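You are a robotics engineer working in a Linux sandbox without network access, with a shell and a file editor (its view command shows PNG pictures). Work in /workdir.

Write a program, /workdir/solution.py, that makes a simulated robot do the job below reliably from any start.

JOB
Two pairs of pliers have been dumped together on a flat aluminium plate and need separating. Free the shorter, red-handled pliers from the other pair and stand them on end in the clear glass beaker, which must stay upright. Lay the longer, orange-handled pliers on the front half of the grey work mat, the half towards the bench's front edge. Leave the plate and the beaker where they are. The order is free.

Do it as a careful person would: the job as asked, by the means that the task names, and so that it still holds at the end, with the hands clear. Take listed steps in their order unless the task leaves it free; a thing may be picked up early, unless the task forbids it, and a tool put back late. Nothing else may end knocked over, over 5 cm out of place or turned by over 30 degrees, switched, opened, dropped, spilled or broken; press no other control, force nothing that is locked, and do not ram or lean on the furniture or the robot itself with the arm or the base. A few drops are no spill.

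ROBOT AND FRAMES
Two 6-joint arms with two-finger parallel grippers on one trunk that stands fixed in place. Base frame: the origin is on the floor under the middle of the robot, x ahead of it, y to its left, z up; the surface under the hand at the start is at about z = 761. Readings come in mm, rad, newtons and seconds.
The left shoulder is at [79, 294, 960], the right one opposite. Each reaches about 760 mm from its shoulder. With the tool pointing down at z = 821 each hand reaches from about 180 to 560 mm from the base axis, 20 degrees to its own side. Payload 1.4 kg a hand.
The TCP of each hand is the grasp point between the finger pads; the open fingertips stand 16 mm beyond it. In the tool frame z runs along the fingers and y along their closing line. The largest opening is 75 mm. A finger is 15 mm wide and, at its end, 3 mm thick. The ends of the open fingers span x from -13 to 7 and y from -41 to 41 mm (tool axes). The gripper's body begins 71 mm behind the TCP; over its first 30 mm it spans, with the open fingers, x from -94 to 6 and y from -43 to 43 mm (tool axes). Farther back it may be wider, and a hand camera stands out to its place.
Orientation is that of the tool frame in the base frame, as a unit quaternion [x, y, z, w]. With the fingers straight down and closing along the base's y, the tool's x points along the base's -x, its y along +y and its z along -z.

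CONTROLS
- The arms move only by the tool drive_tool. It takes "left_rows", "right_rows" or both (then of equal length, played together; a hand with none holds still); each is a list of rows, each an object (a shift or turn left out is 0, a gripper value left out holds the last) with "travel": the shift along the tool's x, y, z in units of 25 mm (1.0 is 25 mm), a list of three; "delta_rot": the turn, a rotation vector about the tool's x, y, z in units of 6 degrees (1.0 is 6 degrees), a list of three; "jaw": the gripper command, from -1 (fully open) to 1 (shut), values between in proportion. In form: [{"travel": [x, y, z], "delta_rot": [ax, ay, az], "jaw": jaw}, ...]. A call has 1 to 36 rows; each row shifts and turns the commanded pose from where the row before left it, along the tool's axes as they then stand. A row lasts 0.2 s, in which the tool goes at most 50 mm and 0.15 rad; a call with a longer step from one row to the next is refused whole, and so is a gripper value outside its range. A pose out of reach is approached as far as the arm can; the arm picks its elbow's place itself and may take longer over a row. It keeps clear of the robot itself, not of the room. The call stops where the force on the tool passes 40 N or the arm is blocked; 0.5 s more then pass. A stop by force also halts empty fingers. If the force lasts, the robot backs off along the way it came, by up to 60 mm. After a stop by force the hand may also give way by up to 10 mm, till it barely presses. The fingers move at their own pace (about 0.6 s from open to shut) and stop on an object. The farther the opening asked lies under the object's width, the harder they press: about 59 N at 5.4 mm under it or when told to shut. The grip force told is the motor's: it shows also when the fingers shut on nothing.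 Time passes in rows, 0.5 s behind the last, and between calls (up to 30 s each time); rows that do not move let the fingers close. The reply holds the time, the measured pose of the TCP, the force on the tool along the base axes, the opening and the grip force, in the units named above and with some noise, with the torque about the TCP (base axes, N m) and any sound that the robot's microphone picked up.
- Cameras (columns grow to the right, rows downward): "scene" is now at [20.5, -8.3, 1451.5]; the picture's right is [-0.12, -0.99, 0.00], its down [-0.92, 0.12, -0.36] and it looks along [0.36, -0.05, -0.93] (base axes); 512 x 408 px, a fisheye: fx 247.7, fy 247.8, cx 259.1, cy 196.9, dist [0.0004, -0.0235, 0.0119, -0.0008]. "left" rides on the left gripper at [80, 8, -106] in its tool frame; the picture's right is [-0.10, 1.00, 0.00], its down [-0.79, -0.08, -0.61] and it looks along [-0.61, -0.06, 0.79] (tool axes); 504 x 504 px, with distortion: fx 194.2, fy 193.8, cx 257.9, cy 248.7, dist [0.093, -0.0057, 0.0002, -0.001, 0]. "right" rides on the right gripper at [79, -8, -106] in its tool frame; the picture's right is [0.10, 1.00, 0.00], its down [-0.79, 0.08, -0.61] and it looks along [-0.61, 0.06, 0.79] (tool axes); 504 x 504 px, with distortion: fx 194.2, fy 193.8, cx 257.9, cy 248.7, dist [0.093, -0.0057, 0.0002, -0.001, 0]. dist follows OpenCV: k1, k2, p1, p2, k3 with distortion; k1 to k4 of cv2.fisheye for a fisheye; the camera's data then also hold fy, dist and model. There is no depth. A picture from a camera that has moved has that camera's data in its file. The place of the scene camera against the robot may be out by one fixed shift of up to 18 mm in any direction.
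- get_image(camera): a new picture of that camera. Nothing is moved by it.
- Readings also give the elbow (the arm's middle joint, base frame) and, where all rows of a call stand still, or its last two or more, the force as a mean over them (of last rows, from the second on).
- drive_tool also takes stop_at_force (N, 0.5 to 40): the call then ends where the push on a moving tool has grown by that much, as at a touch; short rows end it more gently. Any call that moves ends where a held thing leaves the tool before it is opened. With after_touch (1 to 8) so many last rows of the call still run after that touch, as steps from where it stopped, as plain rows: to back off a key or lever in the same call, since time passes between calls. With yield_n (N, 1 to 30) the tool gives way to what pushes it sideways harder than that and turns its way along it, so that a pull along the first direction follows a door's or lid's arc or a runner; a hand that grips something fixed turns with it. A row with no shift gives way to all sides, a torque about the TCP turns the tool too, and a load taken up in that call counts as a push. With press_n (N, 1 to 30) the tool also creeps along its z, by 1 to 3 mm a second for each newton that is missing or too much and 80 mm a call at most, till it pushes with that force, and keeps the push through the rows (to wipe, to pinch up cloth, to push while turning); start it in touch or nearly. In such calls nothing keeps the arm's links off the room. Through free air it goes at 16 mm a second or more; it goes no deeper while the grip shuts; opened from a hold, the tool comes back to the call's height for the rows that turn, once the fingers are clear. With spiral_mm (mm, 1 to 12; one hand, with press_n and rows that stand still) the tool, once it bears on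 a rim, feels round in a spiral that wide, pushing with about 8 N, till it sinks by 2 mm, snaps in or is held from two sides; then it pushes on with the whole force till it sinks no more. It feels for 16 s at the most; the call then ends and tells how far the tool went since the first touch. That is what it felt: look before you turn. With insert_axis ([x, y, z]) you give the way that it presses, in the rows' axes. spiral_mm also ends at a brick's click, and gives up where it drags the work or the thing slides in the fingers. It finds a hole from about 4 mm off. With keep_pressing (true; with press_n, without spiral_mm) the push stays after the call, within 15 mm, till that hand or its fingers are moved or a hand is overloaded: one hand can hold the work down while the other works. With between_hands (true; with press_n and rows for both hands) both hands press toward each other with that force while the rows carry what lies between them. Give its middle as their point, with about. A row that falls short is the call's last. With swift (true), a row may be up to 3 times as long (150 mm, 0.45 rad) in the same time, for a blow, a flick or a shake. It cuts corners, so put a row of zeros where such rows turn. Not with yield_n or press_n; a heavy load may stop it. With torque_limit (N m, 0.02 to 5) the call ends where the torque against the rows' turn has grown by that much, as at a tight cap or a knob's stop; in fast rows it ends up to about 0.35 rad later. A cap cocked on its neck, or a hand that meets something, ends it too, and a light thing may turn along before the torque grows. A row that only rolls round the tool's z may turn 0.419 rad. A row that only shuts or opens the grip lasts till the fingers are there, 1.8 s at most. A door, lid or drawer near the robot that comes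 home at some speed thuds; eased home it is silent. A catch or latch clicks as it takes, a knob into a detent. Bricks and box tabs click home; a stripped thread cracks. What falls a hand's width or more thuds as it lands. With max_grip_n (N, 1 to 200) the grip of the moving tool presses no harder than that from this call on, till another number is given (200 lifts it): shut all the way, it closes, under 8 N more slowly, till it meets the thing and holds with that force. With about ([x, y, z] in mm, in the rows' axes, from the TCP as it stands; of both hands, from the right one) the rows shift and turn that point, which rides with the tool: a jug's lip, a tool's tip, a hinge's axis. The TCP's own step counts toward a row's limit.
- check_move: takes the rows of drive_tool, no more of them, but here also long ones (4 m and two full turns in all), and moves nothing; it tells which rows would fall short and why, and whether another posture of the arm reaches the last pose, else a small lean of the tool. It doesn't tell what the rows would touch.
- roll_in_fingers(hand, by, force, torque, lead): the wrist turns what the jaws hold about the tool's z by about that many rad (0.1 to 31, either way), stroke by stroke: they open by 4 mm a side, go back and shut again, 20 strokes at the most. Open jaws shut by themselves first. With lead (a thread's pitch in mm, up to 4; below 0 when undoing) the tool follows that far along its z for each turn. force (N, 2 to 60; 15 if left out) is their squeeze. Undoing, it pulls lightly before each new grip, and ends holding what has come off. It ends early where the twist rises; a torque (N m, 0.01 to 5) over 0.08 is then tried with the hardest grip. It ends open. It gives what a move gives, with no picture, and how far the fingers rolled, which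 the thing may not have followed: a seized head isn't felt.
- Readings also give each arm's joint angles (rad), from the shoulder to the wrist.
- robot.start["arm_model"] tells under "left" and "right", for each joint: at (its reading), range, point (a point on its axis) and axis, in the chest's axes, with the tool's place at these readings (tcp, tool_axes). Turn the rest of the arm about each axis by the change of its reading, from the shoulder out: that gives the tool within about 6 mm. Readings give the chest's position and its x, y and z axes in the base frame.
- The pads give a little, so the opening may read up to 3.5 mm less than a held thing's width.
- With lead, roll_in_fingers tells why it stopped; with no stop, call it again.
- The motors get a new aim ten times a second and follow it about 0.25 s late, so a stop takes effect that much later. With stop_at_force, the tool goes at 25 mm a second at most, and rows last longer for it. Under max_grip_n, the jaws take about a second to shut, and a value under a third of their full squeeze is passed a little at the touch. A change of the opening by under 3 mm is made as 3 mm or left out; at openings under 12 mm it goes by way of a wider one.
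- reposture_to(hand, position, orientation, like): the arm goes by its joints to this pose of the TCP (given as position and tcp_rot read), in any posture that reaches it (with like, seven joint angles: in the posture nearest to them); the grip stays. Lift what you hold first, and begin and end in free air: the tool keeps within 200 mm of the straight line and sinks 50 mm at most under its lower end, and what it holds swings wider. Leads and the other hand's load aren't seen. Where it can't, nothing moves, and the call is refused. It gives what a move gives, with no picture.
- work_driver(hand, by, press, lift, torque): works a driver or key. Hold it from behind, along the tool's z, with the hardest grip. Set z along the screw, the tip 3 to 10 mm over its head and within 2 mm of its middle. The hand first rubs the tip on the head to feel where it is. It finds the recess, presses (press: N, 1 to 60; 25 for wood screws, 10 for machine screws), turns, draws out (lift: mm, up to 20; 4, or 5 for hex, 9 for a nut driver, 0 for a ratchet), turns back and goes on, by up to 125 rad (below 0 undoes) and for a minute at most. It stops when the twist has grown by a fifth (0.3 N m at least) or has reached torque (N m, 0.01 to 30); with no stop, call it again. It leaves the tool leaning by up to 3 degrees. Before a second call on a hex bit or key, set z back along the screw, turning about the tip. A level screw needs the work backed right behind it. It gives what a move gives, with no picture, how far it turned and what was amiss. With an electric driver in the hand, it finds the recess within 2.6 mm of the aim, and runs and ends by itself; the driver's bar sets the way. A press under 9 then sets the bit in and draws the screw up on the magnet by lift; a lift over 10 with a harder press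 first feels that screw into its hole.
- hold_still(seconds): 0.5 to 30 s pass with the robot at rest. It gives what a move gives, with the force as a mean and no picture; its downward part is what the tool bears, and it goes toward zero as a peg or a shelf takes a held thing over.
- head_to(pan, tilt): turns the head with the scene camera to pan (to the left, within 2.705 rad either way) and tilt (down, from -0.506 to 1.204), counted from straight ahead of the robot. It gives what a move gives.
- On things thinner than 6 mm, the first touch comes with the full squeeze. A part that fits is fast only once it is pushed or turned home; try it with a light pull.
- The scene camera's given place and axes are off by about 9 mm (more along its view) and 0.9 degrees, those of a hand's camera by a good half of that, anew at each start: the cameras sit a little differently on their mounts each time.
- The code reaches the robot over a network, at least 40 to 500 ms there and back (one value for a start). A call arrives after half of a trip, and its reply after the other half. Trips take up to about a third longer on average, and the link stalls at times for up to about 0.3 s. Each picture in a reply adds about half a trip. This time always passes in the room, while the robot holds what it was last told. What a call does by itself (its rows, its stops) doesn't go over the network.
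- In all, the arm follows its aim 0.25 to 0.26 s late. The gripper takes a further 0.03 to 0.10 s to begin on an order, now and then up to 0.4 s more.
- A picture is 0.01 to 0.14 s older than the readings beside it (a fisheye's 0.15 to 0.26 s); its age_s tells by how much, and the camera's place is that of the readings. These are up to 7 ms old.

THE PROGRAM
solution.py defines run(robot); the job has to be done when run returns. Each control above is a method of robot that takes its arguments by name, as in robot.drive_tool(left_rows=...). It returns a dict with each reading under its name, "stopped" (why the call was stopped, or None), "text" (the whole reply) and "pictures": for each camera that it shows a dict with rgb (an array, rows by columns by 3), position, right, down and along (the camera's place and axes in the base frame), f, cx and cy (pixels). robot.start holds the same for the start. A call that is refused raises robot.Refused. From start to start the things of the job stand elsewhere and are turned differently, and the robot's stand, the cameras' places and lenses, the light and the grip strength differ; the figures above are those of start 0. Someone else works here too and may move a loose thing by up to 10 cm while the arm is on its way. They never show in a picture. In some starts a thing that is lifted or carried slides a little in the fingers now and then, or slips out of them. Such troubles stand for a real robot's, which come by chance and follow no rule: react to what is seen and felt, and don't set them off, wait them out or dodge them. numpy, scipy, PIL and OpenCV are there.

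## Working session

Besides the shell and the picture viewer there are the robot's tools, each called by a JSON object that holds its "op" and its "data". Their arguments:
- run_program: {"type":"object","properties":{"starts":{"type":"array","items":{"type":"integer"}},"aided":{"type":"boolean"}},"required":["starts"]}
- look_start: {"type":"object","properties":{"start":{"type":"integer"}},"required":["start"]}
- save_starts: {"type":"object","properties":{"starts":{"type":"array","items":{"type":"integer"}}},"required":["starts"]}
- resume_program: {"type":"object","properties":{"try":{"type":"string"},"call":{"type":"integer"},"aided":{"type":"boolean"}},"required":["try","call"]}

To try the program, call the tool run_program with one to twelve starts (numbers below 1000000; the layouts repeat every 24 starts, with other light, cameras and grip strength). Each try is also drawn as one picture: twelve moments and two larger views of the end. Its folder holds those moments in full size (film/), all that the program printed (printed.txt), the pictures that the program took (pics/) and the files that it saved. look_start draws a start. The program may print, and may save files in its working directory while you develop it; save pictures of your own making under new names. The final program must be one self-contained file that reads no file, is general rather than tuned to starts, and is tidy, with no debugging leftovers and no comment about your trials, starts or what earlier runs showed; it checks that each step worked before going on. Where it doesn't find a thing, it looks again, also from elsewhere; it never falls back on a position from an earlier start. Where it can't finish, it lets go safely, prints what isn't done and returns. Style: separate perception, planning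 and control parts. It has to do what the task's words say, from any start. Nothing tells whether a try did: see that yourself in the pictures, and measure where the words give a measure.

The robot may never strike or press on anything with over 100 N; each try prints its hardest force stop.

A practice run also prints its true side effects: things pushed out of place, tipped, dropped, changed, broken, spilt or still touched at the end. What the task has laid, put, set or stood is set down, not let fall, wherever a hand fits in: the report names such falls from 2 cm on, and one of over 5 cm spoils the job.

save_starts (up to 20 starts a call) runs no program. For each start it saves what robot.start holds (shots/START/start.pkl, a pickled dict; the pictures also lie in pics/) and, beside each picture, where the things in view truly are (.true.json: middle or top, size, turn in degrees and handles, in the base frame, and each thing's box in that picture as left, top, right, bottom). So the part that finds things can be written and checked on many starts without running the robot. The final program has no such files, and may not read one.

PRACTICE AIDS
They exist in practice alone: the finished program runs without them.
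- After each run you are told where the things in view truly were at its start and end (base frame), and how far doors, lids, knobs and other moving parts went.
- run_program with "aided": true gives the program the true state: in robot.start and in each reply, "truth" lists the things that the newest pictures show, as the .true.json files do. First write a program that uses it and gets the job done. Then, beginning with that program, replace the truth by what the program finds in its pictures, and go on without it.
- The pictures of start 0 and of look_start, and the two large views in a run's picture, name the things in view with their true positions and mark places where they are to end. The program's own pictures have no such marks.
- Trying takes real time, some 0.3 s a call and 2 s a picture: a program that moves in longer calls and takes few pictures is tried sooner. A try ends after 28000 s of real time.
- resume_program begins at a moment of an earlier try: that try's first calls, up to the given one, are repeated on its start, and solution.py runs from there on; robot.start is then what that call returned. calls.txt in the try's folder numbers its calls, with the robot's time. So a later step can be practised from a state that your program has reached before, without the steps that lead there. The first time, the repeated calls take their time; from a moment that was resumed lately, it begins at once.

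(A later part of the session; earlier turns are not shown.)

View /workdir/dev/a.png

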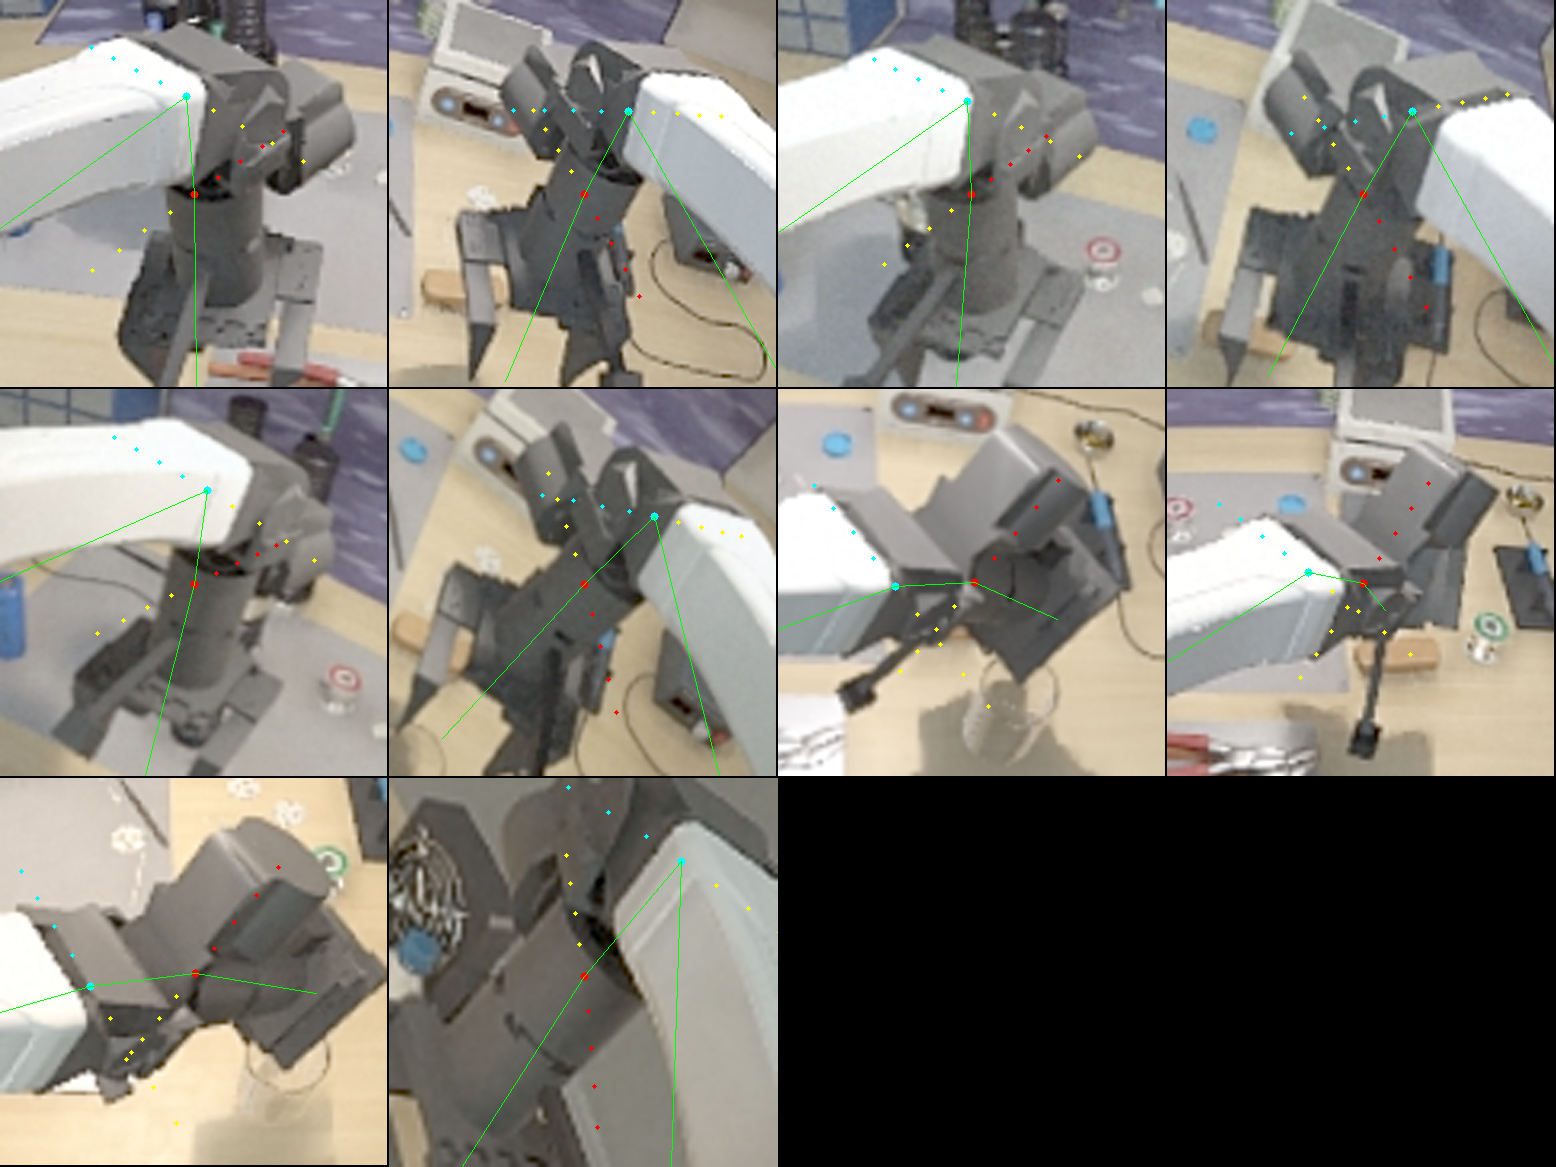

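```bash
cd /workdir && wc -l src/*.py dev/dbg.py && cat src/build.sh
```

```text
  101 src/p0_base.py
  360 src/p1a_perception.py
  170 src/p1b_survey.py
   64 src/p1c_hand.py
  314 src/p2_planning.py
  378 src/p3_control.py
   75 dev/dbg.py
 1462 total
#!/bin/bash
# build.sh [dev]: joins the parts into solution.py; "dev" appends the development trace
cd /workdir
cat src/p*.py > solution.py
[ "$1" = dev ] && cat dev/dbg.py >> solution.py
python -m py_compile solution.py && wc -l solution.py
```

```bash
cd /workdir && cat src/p0_base.py src/p2_planning.py
```

```text
"""Separate two pairs of pliers: red on end into the beaker, orange onto the mat.

The file has four parts: geometry, perception, planning and control.
Lengths are in mm, angles in rad, poses are 4 x 4 matrices. The "world" is
the base frame as the scene camera sees it; each hand is tied to that world
anew with every picture that it takes.
"""
import itertools
from dataclasses import dataclass, replace
from functools import cached_property

import cv2
import numpy as np
from scipy import ndimage
from scipy.interpolate import CubicSpline
from scipy.spatial import cKDTree
from scipy.spatial.transform import Rotation

# ============================================================================
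# Geometry
# ============================================================================

DEG = np.pi / 180
UP = np.array([0.0, 0.0, 1.0])

BENCH_Z = 761.0
MAT_Z = BENCH_Z + 1.0
PLATE_Z = BENCH_Z + 8.0
MAT_SIZE = (368.5, 594.0)
PLATE_SIZE = (130.0, 240.0)
RIM_RADIUS = 34.0
RIM_Z = BENCH_Z + 93.5
BEAKER_DEPTH = 89.5

FULL_OPENING = 75.0
FINGER_END = np.array([[7.0, 0.0, 16.0], [-12.0, 0.0, 16.0]])


def frame(position=(0, 0, 0), turn=(0, 0, 0)):
    """A pose from a position and a rotation vector or matrix."""
    turn = np.asarray(turn, float)
    pose = np.eye(4)
    pose[:3, :3] = turn if turn.ndim == 2 else Rotation.from_rotvec(turn).as_matrix()
    pose[:3, 3] = position
    return pose


def level_frame(x, y, z, yaw=0.0):
    return frame((x, y, z), (0, 0, yaw))


def flattened(pose, z):
    return level_frame(pose[0, 3], pose[1, 3], z, yaw_of(pose))


def shifted(pose, shift):
    """The pose moved along the world's axes."""
    return frame(shift) @ pose


def inverse(pose):
    return np.linalg.inv(pose)


def carry(pose, points):
    """Points given in a pose's own axes, in the axes that the pose is given in."""
    return np.asarray(points, float) @ pose[:3, :3].T + pose[:3, 3]


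def unit(vectors):
    vectors = np.asarray(vectors, float)
    return vectors / (np.linalg.norm(vectors, axis=-1, keepdims=True) + 1e-12)


def yaw_of(pose):
    return np.arctan2(pose[1, 0], pose[0, 0])


def turn_between(start, end):
    """The rotation vector from one pose to another, in the first one's axes."""
    return Rotation.from_matrix(start[:3, :3].T @ end[:3, :3]).as_rotvec()


def gap(first, second):
    """Distance and angle between two poses."""
    return (np.linalg.norm(first[:3, 3] - second[:3, 3]),
            np.linalg.norm(turn_between(first, second)))


def line_between(start, end, step, turn_step):
    """Evenly spaced poses after start, up to and including end."""
    distance, angle = gap(start, end)
    count = max(1, int(np.ceil(max(distance / step, angle / turn_step))))
    share = np.arange(1, count + 1)[:, None] / count
    poses = np.tile(np.eye(4), (count, 1, 1))
    turns = Rotation.from_rotvec(share * turn_between(start, end)).as_matrix()
    poses[:, :3, :3] = start[:3, :3] @ turns
    poses[:, :3, 3] = start[:3, 3] + share * (end[:3, 3] - start[:3, 3])
    return poses


# ============================================================================
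# Planning
# ============================================================================

GRIP_DEPTH = 5.5     # of the fingertips under the handles' middle plane
HOVER = 100.0        # height over a thing from which the hand first looks at it
SKIM = 20.0          # height at which the fingers clear a pair that lies flat

# Where along a pair it may be gripped, with the best rating that such a grip can earn,
# and by how many degrees the fingers may lean toward its head.
GRIP_PLACES = {RED: ((4, 2.0), (-15, 0.6), (25, 0.6), (42, 0.55)),
               ORANGE: ((62, 2.0), (78, 0.9), (35, 0.8), (5, 0.55))}
GRIP_LEANS = {RED: (30, 25, 20, 15, 5, -10, -25), ORANGE: (12, 0, 24, -12, 33, -24, -33)}

# Balls (x, y, z, radius) in the tool's axes that cover one finger and the gripper's body.
FINGER_BALLS = np.array([(0, 1, 12, 6), (-5, 6, -15, 10), (-5, 16, -50, 12),
                         (-40, 8, -25, 10), (-45, 14, -55, 12), (-85, 8, -62, 12)], float)
BODY_BALLS = np.array([(x, y, -85, 20) for x in (-12, -44, -76) for y in (-26, 26)]
                      + [(-44, 0, -120, 38), (-44, 0, -165, 40), (80, 0, -106, 28), (35, 0, -120, 22)])
FOREARM_RADIUS = 42.0

TRUNK = np.array([(130, y, z) for y in range(-400, 401, 20) for z in range(760, 981, 20)], float)


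def angle_about(axis, start, end):
    """The turn about an axis that brings one direction nearest to another."""
    start, end = (v - (v @ axis)[..., None] * axis for v in (start, end))
    return np.arctan2(np.cross(start, end) @ axis, (start * end).sum(-1))


class Arm:
    """The kinematics of one arm, for many poses at a time."""

    JOINTS = [0, 1, 3, 4, 5, 6]

    def __init__(self, start, side):
        model = start["arm_model"][side]
        chest = frame(start["chest position"], np.transpose(start["chest axes"]))
        self.zero = np.array(model["at"])[self.JOINTS]
        self.low, self.high = np.array(model["range"])[self.JOINTS].T
        self.points = carry(chest, np.array(model["point"])[self.JOINTS])
        self.axes = unit(np.array(model["axis"])[self.JOINTS] @ chest[:3, :3].T)
        self.home = chest @ frame(model["tcp"], Rotation.from_matrix(
            np.transpose(model["tool_axes"])).as_matrix())
        self.wrist = self.points[5] + self.axes[5] * ((self.points[4] - self.points[5]) @ self.axes[5])

    def _swing(self, joint, angles):
        poses = np.tile(np.eye(4), (len(angles), 1, 1))
        poses[:, :3, :3] = Rotation.from_rotvec(angles[:, None] * self.axes[joint]).as_matrix()
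        poses[:, :3, 3] = self.points[joint] - poses[:, :3, :3] @ self.points[joint]
        return poses

    def forward(self, joints):
        """The tool's poses, and points along the forearm."""
        motion, hinges = np.eye(4), []
        for joint, angles in enumerate((joints - self.zero).T):
            motion = motion @ self._swing(joint, angles)
            hinges.append(motion[:, :3, :3] @ self.points[joint] + motion[:, :3, 3])
        return motion @ self.home, np.linspace(hinges[2], hinges[3], 6, axis=1)

    def solve(self, poses):
        """The joint angles for tool poses, and how far they stay from the arm's limits."""
        base, pitch, yaw, roll = self.axes[[0, 1, 4, 5]]
        shoulder, elbow, hinge = self.points[1:4]
        motion = poses @ inverse(self.home)
        wrist = motion[:, :3, :3] @ self.wrist + motion[:, :3, 3]
        pan = angle_about(base, self.wrist - self.points[0], wrist - self.points[0])
        motion = self._swing(0, -pan) @ motion

        pointing = motion[:, :3, :3] @ roll
        at_home = angle_about(yaw, pitch, roll)
        sway = np.sign(at_home) * np.arccos(np.clip(pointing @ pitch, -1, 1)) - at_home
        swayed = self._swing(4, sway)[:, :3, :3]
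        dip = angle_about(pitch, swayed @ roll, pointing)
        dipped = self._swing(1, dip)[:, :3, :3]
        spin = angle_about(roll, yaw, np.swapaxes(dipped @ swayed, 1, 2) @ motion[:, :3, :3] @ yaw)

        goal = motion[:, :3, :3] @ self.wrist + motion[:, :3, 3] + dipped @ (hinge - self.wrist)
        upper, fore, span = (np.linalg.norm(np.cross(v, pitch), axis=-1)
                             for v in (elbow - shoulder, hinge - elbow, goal - shoulder))
        bend = np.arccos(np.clip((span ** 2 - upper ** 2 - fore ** 2) / (2 * upper * fore), -1, 1))
        at_home = angle_about(pitch, elbow - shoulder, hinge - elbow)
        flex = np.sign(at_home) * bend - at_home
        flexed = self._swing(2, flex)[:, :3, :3] @ (hinge - elbow) + elbow
        lift = angle_about(pitch, flexed - shoulder, goal - shoulder)

        signs = np.sign(self.axes[1:4] @ pitch)
        joints = self.zero + np.column_stack(
            [pan, signs[0] * lift, signs[1] * flex, signs[2] * (dip - lift - flex), sway, spin])
        middle = (self.low + self.high) / 2
        joints = middle + (joints - middle + np.pi) % (2 * np.pi) - np.pi
        margin = np.minimum(joints - self.low, self.high - joints).min(1)
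        return joints, np.minimum(margin, (bend - 0.25) / 2)


def grip_on(place, lean, facing):
    """The tool's pose on a pair of pliers, with the fingers leaning toward their head.

    With facing 1 the hand's camera is on the side of the head, with -1 on that of the handles.
    """
    pose = frame(turn=(0, -lean, 0)) @ frame(turn=np.diag([facing, -facing, -1.0]))
    lowest = min(carry(pose, FINGER_END), key=lambda point: point[2])
    return shifted(pose, np.array([place, 0, -GRIP_DEPTH]) - lowest)


def held_width(load):
    """The handles' width between the fingers; a load's pose is given in the tool's axes."""
    return load.shape.width(inverse(load.pose)[0, 3], load.splay)


def look_pose(rim, azimuth, side):
    """Where the red pliers are held while their hand looks past them at the rim."""
    return (level_frame(*rim[:3, 3], azimuth) @ frame((-115, 70 * side, 45), (0, 25 * DEG, 0))
            @ head_down(0))


def park_pose(side):
    """Where a hand is out of the scene camera's way."""
    sign = 1 if side == "left" else -1
    return level_frame(255, sign * 410, 1035, sign * 225 * DEG) @ frame(turn=(np.pi, 0, 0))


def staged(poses):
    """Where the hand waits before it comes in low, from the robot's side, to lay a thing down."""
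    return shifted(poses, (-45, 0, 55))


def on_front_half(pair, mat):
    x, y, _ = carry(inverse(mat), pair.footprint).T
    return x.min() > -MAT_SIZE[0] / 2 - 10 and x.max() < 10 and np.abs(y).max() < MAT_SIZE[1] / 2


def is_covered(pliers, scene):
    """Whether the other pair lies on top of this one."""
    pair = scene.lying.get(pliers)
    return pair is not None and any(other.pose[2, 3] > pair.pose[2, 3] and overlap(pair, other)
                                    for other in scene.lying.values())


def hand_balls(load):
    finger = FINGER_BALLS + (0, (FULL_OPENING if load is None else held_width(load) + 10) / 2, 0, 0)
    return np.vstack([finger, finger * (1, -1, 1, 1), BODY_BALLS])


def load_balls(load):
    return np.column_stack([load.footprint, np.full(len(load.footprint), 6)])


def soft_cap(rating):
    return np.minimum(rating, 0.9 + 0.1 * rating)


class Planner:
    """Chooses grips, resting places and routes in one surveyed scene.

    Choices are rated by their tightest margin: 1 is comfortable, 0 is no margin at all.
    """

    def __init__(self, scene):
        self.scene = scene
        beaker = [] if scene.rim is None else [beaker_points(scene.rim, scene.red_stands)]
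        self.without_beaker = cKDTree(np.vstack([scene.clutter, TRUNK]))
        self.everything = cKDTree(np.vstack([scene.clutter, TRUNK] + beaker))

    def room(self, hand, joints, balls, obstacles, floor=-np.inf):
        """The least free space round the forearm and the tool's balls, per set of joint angles."""
        poses, forearm = hand.arm.forward(joints)
        centres = balls[:, :3] @ np.swapaxes(poses[:, :3, :3], 1, 2) + poses[:, None, :3, 3]
        centres = np.concatenate([centres, forearm], axis=1) + hand.offset
        radii = np.r_[balls[:, 3], np.full(forearm.shape[1], FOREARM_RADIUS)]
        distance = np.minimum(obstacles.query(centres, distance_upper_bound=85)[0], 85)
        return (np.minimum(distance, centres[..., 2] - floor) - radii).min(1)

    def rate(self, hand, stages, balls, obstacles, rating, bar):
        """Lower the ratings of choices by how well the hand takes up their poses in all stages."""
        rating = np.array(rating, float)
        for with_room in (False, True):
            for poses in stages:
                alive = np.flatnonzero(rating > bar)
                if not len(alive):
                    return rating
                joints, margin = hand.arm.solve(shifted(poses[alive], -hand.offset))
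                if with_room:
                    share = (self.room(hand, joints, balls, obstacles) - 2) / 23
                else:
                    share = margin / 0.2
                rating[alive] = np.minimum(rating[alive], soft_cap(share))
        return rating

    def route(self, hand, goal):
        """Poses, as the arm reads them, that lead to a goal clear of all things; or None."""
        arm = hand.arm
        ends = arm.solve(np.array([hand.reading, shifted(goal, -hand.offset)]))[0]
        ends = np.clip(ends, arm.low, arm.high)
        balls = hand_balls(hand.load)
        if hand.load is not None:
            balls = np.vstack([balls, load_balls(hand.load)])
        share = np.linspace(0, 1, 31)

        def room(joints):
            return self.room(hand, joints, balls, self.everything, floor=PLATE_Z + 15)

        first, last = np.minimum(room(ends) - 3, 30)
        needed = np.interp(share, [0, 0.4, 0.6, 1], [first, 30, 30, last])
        scatter = np.random.default_rng(0).normal(size=(400, 6)) * np.linspace(0, 0.6, 400)[:, None]
        best, best_slack = None, -12
        for via in np.clip(ends.mean(0) + scatter, arm.low + 0.1, arm.high - 0.1):
            joints = np.clip(CubicSpline([0, 0.5, 1], [ends[0], via, ends[1]])(share), arm.low, arm.high)
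            slack = (room(joints) - needed).min()
            if slack > best_slack:
                best, best_slack = joints, slack
            if slack >= 0:
                break
        return None if best is None else arm.forward(CubicSpline(share, best)(np.linspace(0, 1, 200)))[0]

    def stand(self, hand, load, bar=0.0):
        """Rating, and azimuth with looking side, for standing the load in the beaker."""
        rim, tool = self.scene.rim, inverse(load.pose)
        if rim is None:
            return 0.0, None
        options = [(azimuth, side) for azimuth in np.arange(-180, 180, 7.5) * DEG for side in (1, -1)]
        looks = np.array([look_pose(rim, *option) for option in options]) @ tool
        entries = np.array([frame(rim[:3, 3]) @ head_down(azimuth) for azimuth, _ in options]) @ tool
        bottoms = shifted(entries, -BEAKER_DEPTH * UP)
        stages = [bottoms, looks, shifted(entries, 25 * UP), bottoms @ frame((0, 0, -60))]
        over_rim = carry(bottoms[0], FINGER_END)[:, 2].min() - RIM_Z
        rating = self.rate(hand, stages, hand_balls(None), self.without_beaker,
                           np.full(len(options), soft_cap((over_rim - 2) / 8)), bar)
        return rating.max(), options[rating.argmax()]

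    def spots(self, pliers, area, size, yaws, flat_things):
        """Poses of the pliers lying inside a rectangle, rated by their distance from edges and things."""
        cell, border = 4.0, 8.0
        half = np.array(size) / 2 + border
        x, y = np.meshgrid(*(np.arange(-h, h + 1, cell) for h in half), indexing="ij")
        ground = carry(area, np.stack([x, y, 0 * x], -1))
        ground[..., 2] = BENCH_Z + 2
        others = [pair.footprint for pair in self.scene.lying.values() if pair.shape is not pliers]
        things = cKDTree(np.vstack([self.everything.data, *others, *flat_things]))
        from_things = np.minimum(things.query(ground, distance_upper_bound=60)[0], 60)
        from_edges = np.minimum(half[0] - np.abs(x), half[1] - np.abs(y)) - border
        free = soft_cap(np.minimum((from_things - 3) / 13, (from_edges + 3) / 16))
        places = np.random.default_rng(0).permutation(np.column_stack([x[free > 0], y[free > 0]]))
        poses, ratings = [], []
        for yaw in np.asarray(yaws) * DEG:
            fitting, rating = places, np.full(len(places), 2.0)
            for point in carry(level_frame(0, 0, 0, yaw), pliers.footprint[::-1])[:, :2]:
                cells = (fitting + point + half).T / cell
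                rating = np.minimum(rating, ndimage.map_coordinates(free, cells, order=1))
                fitting, rating = fitting[rating > 0.05], rating[rating > 0.05]
            for index in np.argsort(-np.minimum(rating, 1), kind="stable")[:150]:
                poses.append(area @ level_frame(*fitting[index], Pliers.HALF_THICKNESS + 1, yaw))
                ratings.append(rating[index])
        return np.reshape(poses, (-1, 4, 4)), np.array(ratings)

    @cached_property
    def mat_spots(self):
        """Resting places for the orange pliers on the mat's front half."""
        front_half = self.scene.mat @ frame((-MAT_SIZE[0] / 4, 0, 0))
        return self.spots(ORANGE, front_half, (MAT_SIZE[0] / 2, MAT_SIZE[1] - 50), range(0, 360, 4), [])

    @cached_property
    def bench_spots(self):
        """Places on the bench before the left arm where a pair may rest to be gripped anew."""
        plate = self.scene.plate
        covered = [] if plate is None else [carry(plate, PLATE.points * s) for s in np.linspace(0, 1, 12)]
        area = level_frame(340, 200, BENCH_Z)
        yaws = {RED: range(-165, -74, 15), ORANGE: range(0, 360, 15)}
        return {pliers: self.spots(pliers, area, (240, 440), yaws[pliers], covered) for pliers in yaws}

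    def lay(self, hand, load, spots, bar=0.0):
        """Rating and pose of the best of these resting places."""
        poses, rating = spots
        if not len(poses):
            return 0.0, None
        tools = poses @ inverse(load.pose)
        stages = [tools, shifted(tools, SKIM * UP), staged(tools)]
        rating = self.rate(hand, stages, hand_balls(load), self.everything, rating, bar)
        return rating.max(), poses[rating.argmax()]

    def finish(self, hand, load, bar=0.0):
        """The rating for bringing a load to where it belongs."""
        if load.shape is RED:
            return self.stand(hand, load, bar)[0]
        return self.lay(hand, load, self.mat_spots, bar)[0]

    def put_aside(self, hand, load, bar=0.0):
        """The rating for laying a load on the bench."""
        return self.lay(hand, load, self.bench_spots[load.shape], bar)[0]

    def best_grip(self, hands, pair, sequel):
        """Rating, hand and grip for taking up a pair; sequel(hand, load, bar) rates what follows."""
        best = (0.0, None, None)
        for (place, ceiling), hand, facing, lean in itertools.product(
                GRIP_PLACES[pair.shape], hands, (1, -1), GRIP_LEANS[pair.shape]):
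            grip = grip_on(place, lean * DEG, facing)
            tool = (pair.pose @ grip)[None]
            bar = best[0] + 0.03
            play = (FULL_OPENING - pair.shape.width(place, pair.splay) - 4) / 10
            rating = self.rate(hand, [tool, shifted(tool, HOVER * UP)], hand_balls(None),
                               self.everything, [min(ceiling, play)], bar)[0]
            if rating > bar:
                rating = min(rating, sequel(hand, Placed(pair.shape, inverse(grip)), bar))
            if rating > bar:
                best = (rating, hand, grip)
        return best

    def pick(self, hands, pair):
        """Hand and grip that serve to the end, or else at least for putting the pair aside."""
        choice = self.best_grip(hands, pair, self.finish)
        if choice[0] < 0.25:
            choice = max(choice, self.best_grip(hands, pair, self.put_aside), key=lambda entry: entry[0])
        return choice[1:]
```

```bash
cd /workdir && cat src/p3_control.py
```

```text
# ============================================================================
# Control
# ============================================================================

class Setback(Exception):
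    """A step did not work out; the job goes on from a new look at the bench."""


class Hand:
    """One arm with its gripper and camera.

    `reading` is the tool's pose as the motors tell it, `aim` the pose that the
    arm was last told, and `pose` where the fingers are in the world.
    """

    def __init__(self, robot, side):
        self.robot, self.side = robot, side
        self.arm = Arm(robot.start, side)
        self.note(robot.start)
        self.aim = self.reading
        self.mount = inverse(self.reading) @ View(robot.start["pictures"][side]).pose
        self.offset, self.twist = np.zeros(3), np.eye(4)
        self.finger_shifts = []
        self.load = None
        self.trail = []

    def note(self, reply):
        turn = Rotation.from_quat(reply[f"{self.side}_tcp_rot"]).as_matrix()
        self.reading = frame(reply[f"{self.side}_position"], turn)
        self.opening = reply[f"{self.side}_gripper_width"]

    @property
    def pose(self):
        return shifted(self.reading, self.offset) @ self.twist

    @property
    def lowest(self):
        """The height of the load's lowest point."""
        return carry(self.pose, self.load.footprint)[:, 2].min()

    def tie(self, view, seen, known):
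        """Tie the hand and its picture to the world by a thing whose pose is known, if it is seen."""
        if seen is None:
            return False
        correction = known @ inverse(seen.pose)
        pose = correction @ self.pose
        view.pose = correction @ view.pose
        self.offset = pose[:3, 3] - self.reading[:3, 3]
        self.twist = frame(turn=turn_between(self.reading, pose))
        return True

    def look(self):
        """A picture in the world's axes, with the gripper left out."""
        view = View(self.robot.get_image(camera=self.side)["pictures"][self.side])
        self.reading = view.pose @ inverse(self.mount)
        if self.load is None and self.opening > FULL_OPENING - 2 and len(self.finger_shifts) < 5:
            match = find_fingers(view, self.reading, self.opening)
            if match:
                self.finger_shifts.append(carry(inverse(self.reading), match.pose[:3, 3]))
        shift = np.median(self.finger_shifts, axis=0) if self.finger_shifts else np.zeros(3)
        view.pose = self.pose @ frame(-shift) @ self.mount
        hide_gripper(view, self.pose, self.opening)
        return view

    def drive(self, rows, **options):
        reply = self.robot.drive_tool(**{f"{self.side}_rows": rows}, **options)
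        self.note(reply)
        if reply["stopped"] or gap(self.aim, self.reading)[0] > 70:
            self.aim = self.reading
        return reply["stopped"]

    def follow(self, aims, **options):
        """Take the tool through poses as the arm reads them, one a row."""
        for first in range(0, len(aims), 36):
            rows = []
            for aim in aims[first:first + 36]:
                rows.append({"travel": (carry(inverse(self.aim), aim[:3, 3]) / 25).tolist(),
                             "delta_rot": (turn_between(self.aim, aim) / (6 * DEG)).tolist()})
                self.aim = aim
            stopped = self.drive(rows, **options)
            self.check_load()
            if stopped:
                raise Setback(f"the {self.side} arm was stopped: {stopped}")

    def check_load(self):
        if self.load is not None and self.opening < 15:
            name, self.load = self.load.shape.cue, None
            raise Setback(f"the {name} pliers have slipped out of the fingers")

    def sweep(self, path):
        """Go along a dense path, starting and ending gently."""
        lengths = [max(distance / 30, angle / 0.1) for distance, angle in map(gap, path, path[1:])]
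        along = np.r_[0, np.cumsum(lengths)]
        shares = np.linspace(0, 1, int(along[-1] * 1.3) + 3)[1:]
        shares = (shares + shares ** 2 * (3 - 2 * shares)) / 2
        aims, last = [], self.aim
        for index in np.minimum(np.searchsorted(along, shares * along[-1]), len(path) - 1):
            aims += list(line_between(last, path[index], 45, 0.14))
            last = path[index]
        self.twist, self.trail = np.eye(4), []
        self.follow(aims)

    def move(self, goal, tolerance=1.5, step=12.0):
        """Go straight to a pose in the world and make up for the soft joints; tells what is left."""
        wanted = shifted(goal @ inverse(self.twist), -self.offset)
        allowance = gap(self.reading, wanted)[0] + 25
        self.trail.append(self.pose)
        for _ in range(5):
            distance, angle = gap(self.reading, wanted)
            if max(distance, angle / (0.7 * DEG)) < tolerance or distance > allowance:
                break
            allowance -= distance
            turn = wanted[:3, :3] @ self.reading[:3, :3].T @ self.aim[:3, :3]
            aim = frame(self.aim[:3, 3] + wanted[:3, 3] - self.reading[:3, 3], turn)
            self.follow(line_between(self.aim, aim, step, 0.06))
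        return gap(self.reading, wanted)[0]

    def retrace(self):
        """Go back the way that the hand has come since its last long move."""
        for pose in self.trail[::-1]:
            self.move(pose, 8)
        self.trail = []

    def touch_down(self, reach):
        """Sink in small steps till the load is borne from below; tells if it is."""
        self.trail.append(self.pose)
        start = self.reading[2, 3]
        free_lag = start - self.aim[2, 3] + 18  # joint friction holds the arm up at first
        while start - self.reading[2, 3] < reach:
            before = self.reading[2, 3]
            self.follow([shifted(self.aim, -4 * UP)])
            lag = self.reading[2, 3] - self.aim[2, 3]
            if before - self.reading[2, 3] > 2.5:
                free_lag = lag
            if lag > free_lag + 9:
                return True
        return False

    def open(self, opening=FULL_OPENING):
        self.load = None
        if abs(self.opening - opening) > 2:
            self.drive([{"jaw": max(-1.0, 1 - 2 * opening / FULL_OPENING)}, {}])

    def shut(self):
        self.drive([{"jaw": 1.0}, {}, {}])


class Job:
    """The job's steps; each checks its outcome and raises a Setback if that is amiss."""

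    HEAD_POSES = ((0.0, 1.05), (-0.3, 1.15), (0.3, 0.95))
    ATTEMPTS = 6

    def __init__(self, robot):
        self.robot = robot
        self.hands = [Hand(robot, "left"), Hand(robot, "right")]
        self.scene = self.planner = self.last_rim = None

    @property
    def holder(self):
        return next((hand for hand in self.hands if hand.load), None)

    # -- Looking ---------------------------------------------------------------

    def survey(self):
        """Take the arms out of the way and look at the bench, from elsewhere if need be."""
        for hand in self.hands:
            hand.retrace()
            self.park(hand)
        held = [hand.load.shape for hand in self.hands if hand.load]
        for pan, tilt in self.HEAD_POSES:
            self.robot.head_to(pan=pan, tilt=tilt)
            view = View(self.robot.get_image(camera="scene")["pictures"]["scene"])
            scene = read_scene(view, self.scene and self.scene.mat, self.last_rim)
            if scene is None:
                continue
            self.scene, self.planner = scene, Planner(scene)
            self.last_rim = self.last_rim if scene.rim is None else scene.rim
            found = [*scene.lying, *held] + [RED] * scene.red_stands
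            if scene.rim is not None and RED in found and ORANGE in found:
                return
        if self.scene is None:
            raise Setback("the mat is not to be seen")

    def look(self, hand):
        """A picture of the hand's camera; it also tells anew how a load sits in the fingers."""
        view = hand.look()
        if hand.load is not None:
            held = find_held(view, hand.pose, hand.load)
            if held is None:
                raise Setback("the pliers are not seen between the fingers")
            hand.load = held.at(inverse(hand.pose) @ held.pose)
            hide_pliers(view, held)
        return view

    def tie_to_plate(self, hand, view):
        plate = self.scene.plate
        return plate is not None and hand.tie(view, find_plate(view, plate), plate)

    def tie_to_ground(self, hand, view):
        spot = level_frame(*hand.pose[:2, 3], MAT_Z)
        return hand.tie(view, find_ground(view, self.scene, spot), spot)

    def tie_to_rim(self, hand, reach):
        view = self.look(hand)
        return hand.tie(view, find_rim(view, self.scene.rim, reach), self.scene.rim)

    def sight(self, hand, pair, reach):
        """A lying pair as the hand's camera sees it."""
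        view = self.look(hand)
        if not self.tie_to_plate(hand, view):
            self.tie_to_ground(hand, view)
        seen = find_near(view, pair, reach)
        if seen is None:
            raise Setback(f"the {pair.shape.cue} pliers are not where they were")
        return seen

    # -- Moving ----------------------------------------------------------------

    def travel(self, hand, goal):
        path = self.planner.route(hand, goal)
        if path is None:
            raise Setback(f"the {hand.side} arm has no free way")
        hand.sweep(path)

    def park(self, hand):
        goal = shifted(park_pose(hand.side), hand.offset)
        if gap(hand.pose, goal)[0] < 50:
            return
        if self.planner is None:
            hand.sweep(line_between(hand.reading, goal, 5, 0.02))
        else:
            self.travel(hand, goal)

    # -- Steps -----------------------------------------------------------------

    def pick(self, pliers):
        """Take up a lying pair with a grip that suits what follows; returns the hand."""
        pair = self.scene.lying.get(pliers)
        if pair is None:
            raise Setback(f"the {pliers.cue} pliers are not to be seen")
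        hand, grip = self.planner.pick(self.hands, pair)
        if hand is None:
            raise Setback(f"no hand can take the {pliers.cue} pliers to their place")
        hand.open()
        self.travel(hand, shifted(pair.pose @ grip, HOVER * UP))
        pair = self.sight(hand, pair, 40)
        for other in self.hands:
            if not other.finger_shifts:
                other.offset = hand.offset
        for height in (40, 16, 0):
            hand.move(shifted(pair.pose @ grip, height * UP), 2.5 if height else 1.5)
            pair = self.sight(hand, pair, 15)
        if hand.move(pair.pose @ grip) > 5:
            raise Setback("the fingers do not get round the handles")
        load = Placed(pliers, inverse(hand.pose) @ pair.pose)
        hand.shut()
        if abs(hand.opening - held_width(load)) > 8:
            hand.open()
            raise Setback(f"the fingers did not shut on the {pliers.cue} handles")
        hand.load = load.at(shifted(load.pose, (0, -load.pose[1, 3], 0)))
        hand.trail = []
        hand.follow(line_between(hand.aim, shifted(hand.aim, 36 * UP), 6, 1))
        hand.follow(line_between(hand.aim, shifted(hand.aim, (HOVER - 20) * UP), 15, 1))
        self.tie_to_ground(hand, self.look(hand))
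        return hand

    def stand(self, hand):
        """Stand the red pliers head down in the beaker."""
        _, (azimuth, side) = self.planner.stand(hand, hand.load)
        rim = self.scene.rim
        upright = frame(rim[:3, 3]) @ head_down(azimuth)

        def bring_tip_to(height, tolerance):
            hand.move(shifted(upright, height * UP) @ inverse(hand.load.pose), tolerance)

        self.travel(hand, look_pose(rim, azimuth, side) @ inverse(hand.load.pose))
        if not self.tie_to_rim(hand, 40):
            raise Setback("the beaker is not where it was")
        bring_tip_to(45, 8)
        bring_tip_to(18, 3)
        if not self.tie_to_rim(hand, 18):
            raise Setback("the beaker's rim is not under the pliers")
        bring_tip_to(10, 3)
        bring_tip_to(-18, 3)
        self.tie_to_rim(hand, 9)
        bring_tip_to(-45, 2.5)
        self.look(hand)
        bring_tip_to(-72, 2.5)
        if not hand.touch_down(32):
            raise Setback("the pliers do not reach the beaker's bottom")
        self.look(hand)
        if hand.lowest > RIM_Z - BEAKER_DEPTH + 20:
            raise Setback("the pliers are held up above the beaker's bottom")
        hand.open()
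        self.scene.red_stands = True
        self.planner = Planner(self.scene)
        hand.move(hand.pose @ frame((0, 0, -65)), 12)
        hand.move(shifted(hand.pose, 50 * UP), 12)
        hand.trail = []

    def lay(self, hand, spots):
        """Lay the held pliers flat on the best of these resting places."""
        rating, spot = self.planner.lay(hand, hand.load, spots)
        if rating <= 0:
            raise Setback("no free place is in reach with this grip")
        self.travel(hand, shifted(staged(spot @ inverse(hand.load.pose)), 25 * UP))
        self.tie_to_ground(hand, self.look(hand))
        hand.move(staged(spot @ inverse(hand.load.pose)), 4)
        self.tie_to_ground(hand, self.look(hand))
        hand.move(shifted(spot, SKIM * UP) @ inverse(hand.load.pose), 2.5)
        self.tie_to_ground(hand, self.look(hand))
        hand.move(shifted(spot, 14 * UP) @ inverse(hand.load.pose), 2)
        if not hand.touch_down(28):
            raise Setback("the pliers do not reach the surface")
        self.tie_to_ground(hand, self.look(hand))
        if hand.lowest > spot[2, 3] + 15:
            raise Setback("the pliers are held up above the surface")
        tool = hand.pose
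        hand.open(hand.opening + 12)
        hand.move(shifted(tool, SKIM * UP), 5)
        hand.move(staged(tool), 10)
        hand.trail = []

    # -- The whole job ---------------------------------------------------------

    def undone(self):
        """The pairs that are not yet where they belong."""
        scene, holder = self.scene, self.holder
        done = [RED] if scene and scene.red_stands else []
        if scene and ORANGE in scene.lying and on_front_half(scene.lying[ORANGE], scene.mat):
            done.append(ORANGE)
        return [pliers for pliers in (RED, ORANGE)
                if pliers not in done or (holder and holder.load.shape is pliers)]

    def advance(self, pliers):
        """Bring a pair to its place, or at least to where it can be gripped better."""
        if pliers is RED and self.scene.rim is None:
            raise Setback("the beaker is not to be seen")
        hand = self.holder or self.pick(pliers)
        if self.planner.finish(hand, hand.load) < 0.1:
            self.lay(hand, self.planner.bench_spots[pliers])
        elif pliers is RED:
            self.stand(hand)
        else:
            self.lay(hand, self.planner.mat_spots)

    def next_pair(self, attempts):
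        """The pair to work on: the one in hand, else one that is worth a try and not lain on."""
        if self.holder:
            return self.holder.load.shape
        return next((pliers for pliers in self.undone()
                     if attempts[pliers] < self.ATTEMPTS and not is_covered(pliers, self.scene)), None)

    def work(self):
        attempts = {RED: 0, ORANGE: 0}
        for _ in range(3 * self.ATTEMPTS):
            try:
                self.survey()
                pliers = self.next_pair(attempts)
                if pliers is None:
                    return
                attempts[pliers] += 1
                if attempts[pliers] <= self.ATTEMPTS:
                    self.advance(pliers)
                else:
                    self.lay(self.holder, self.planner.bench_spots[pliers])
            except (Setback, self.robot.Refused) as setback:
                print(f"Setback: {setback}.")


def run(robot):
    job = Job(robot)
    job.work()
    wanted = {RED: "the red pliers do not stand in the beaker",
              ORANGE: "the orange pliers do not lie on the mat's front half"}
    for pliers in job.undone():
        print(f"Not done: {wanted[pliers]}.")
```

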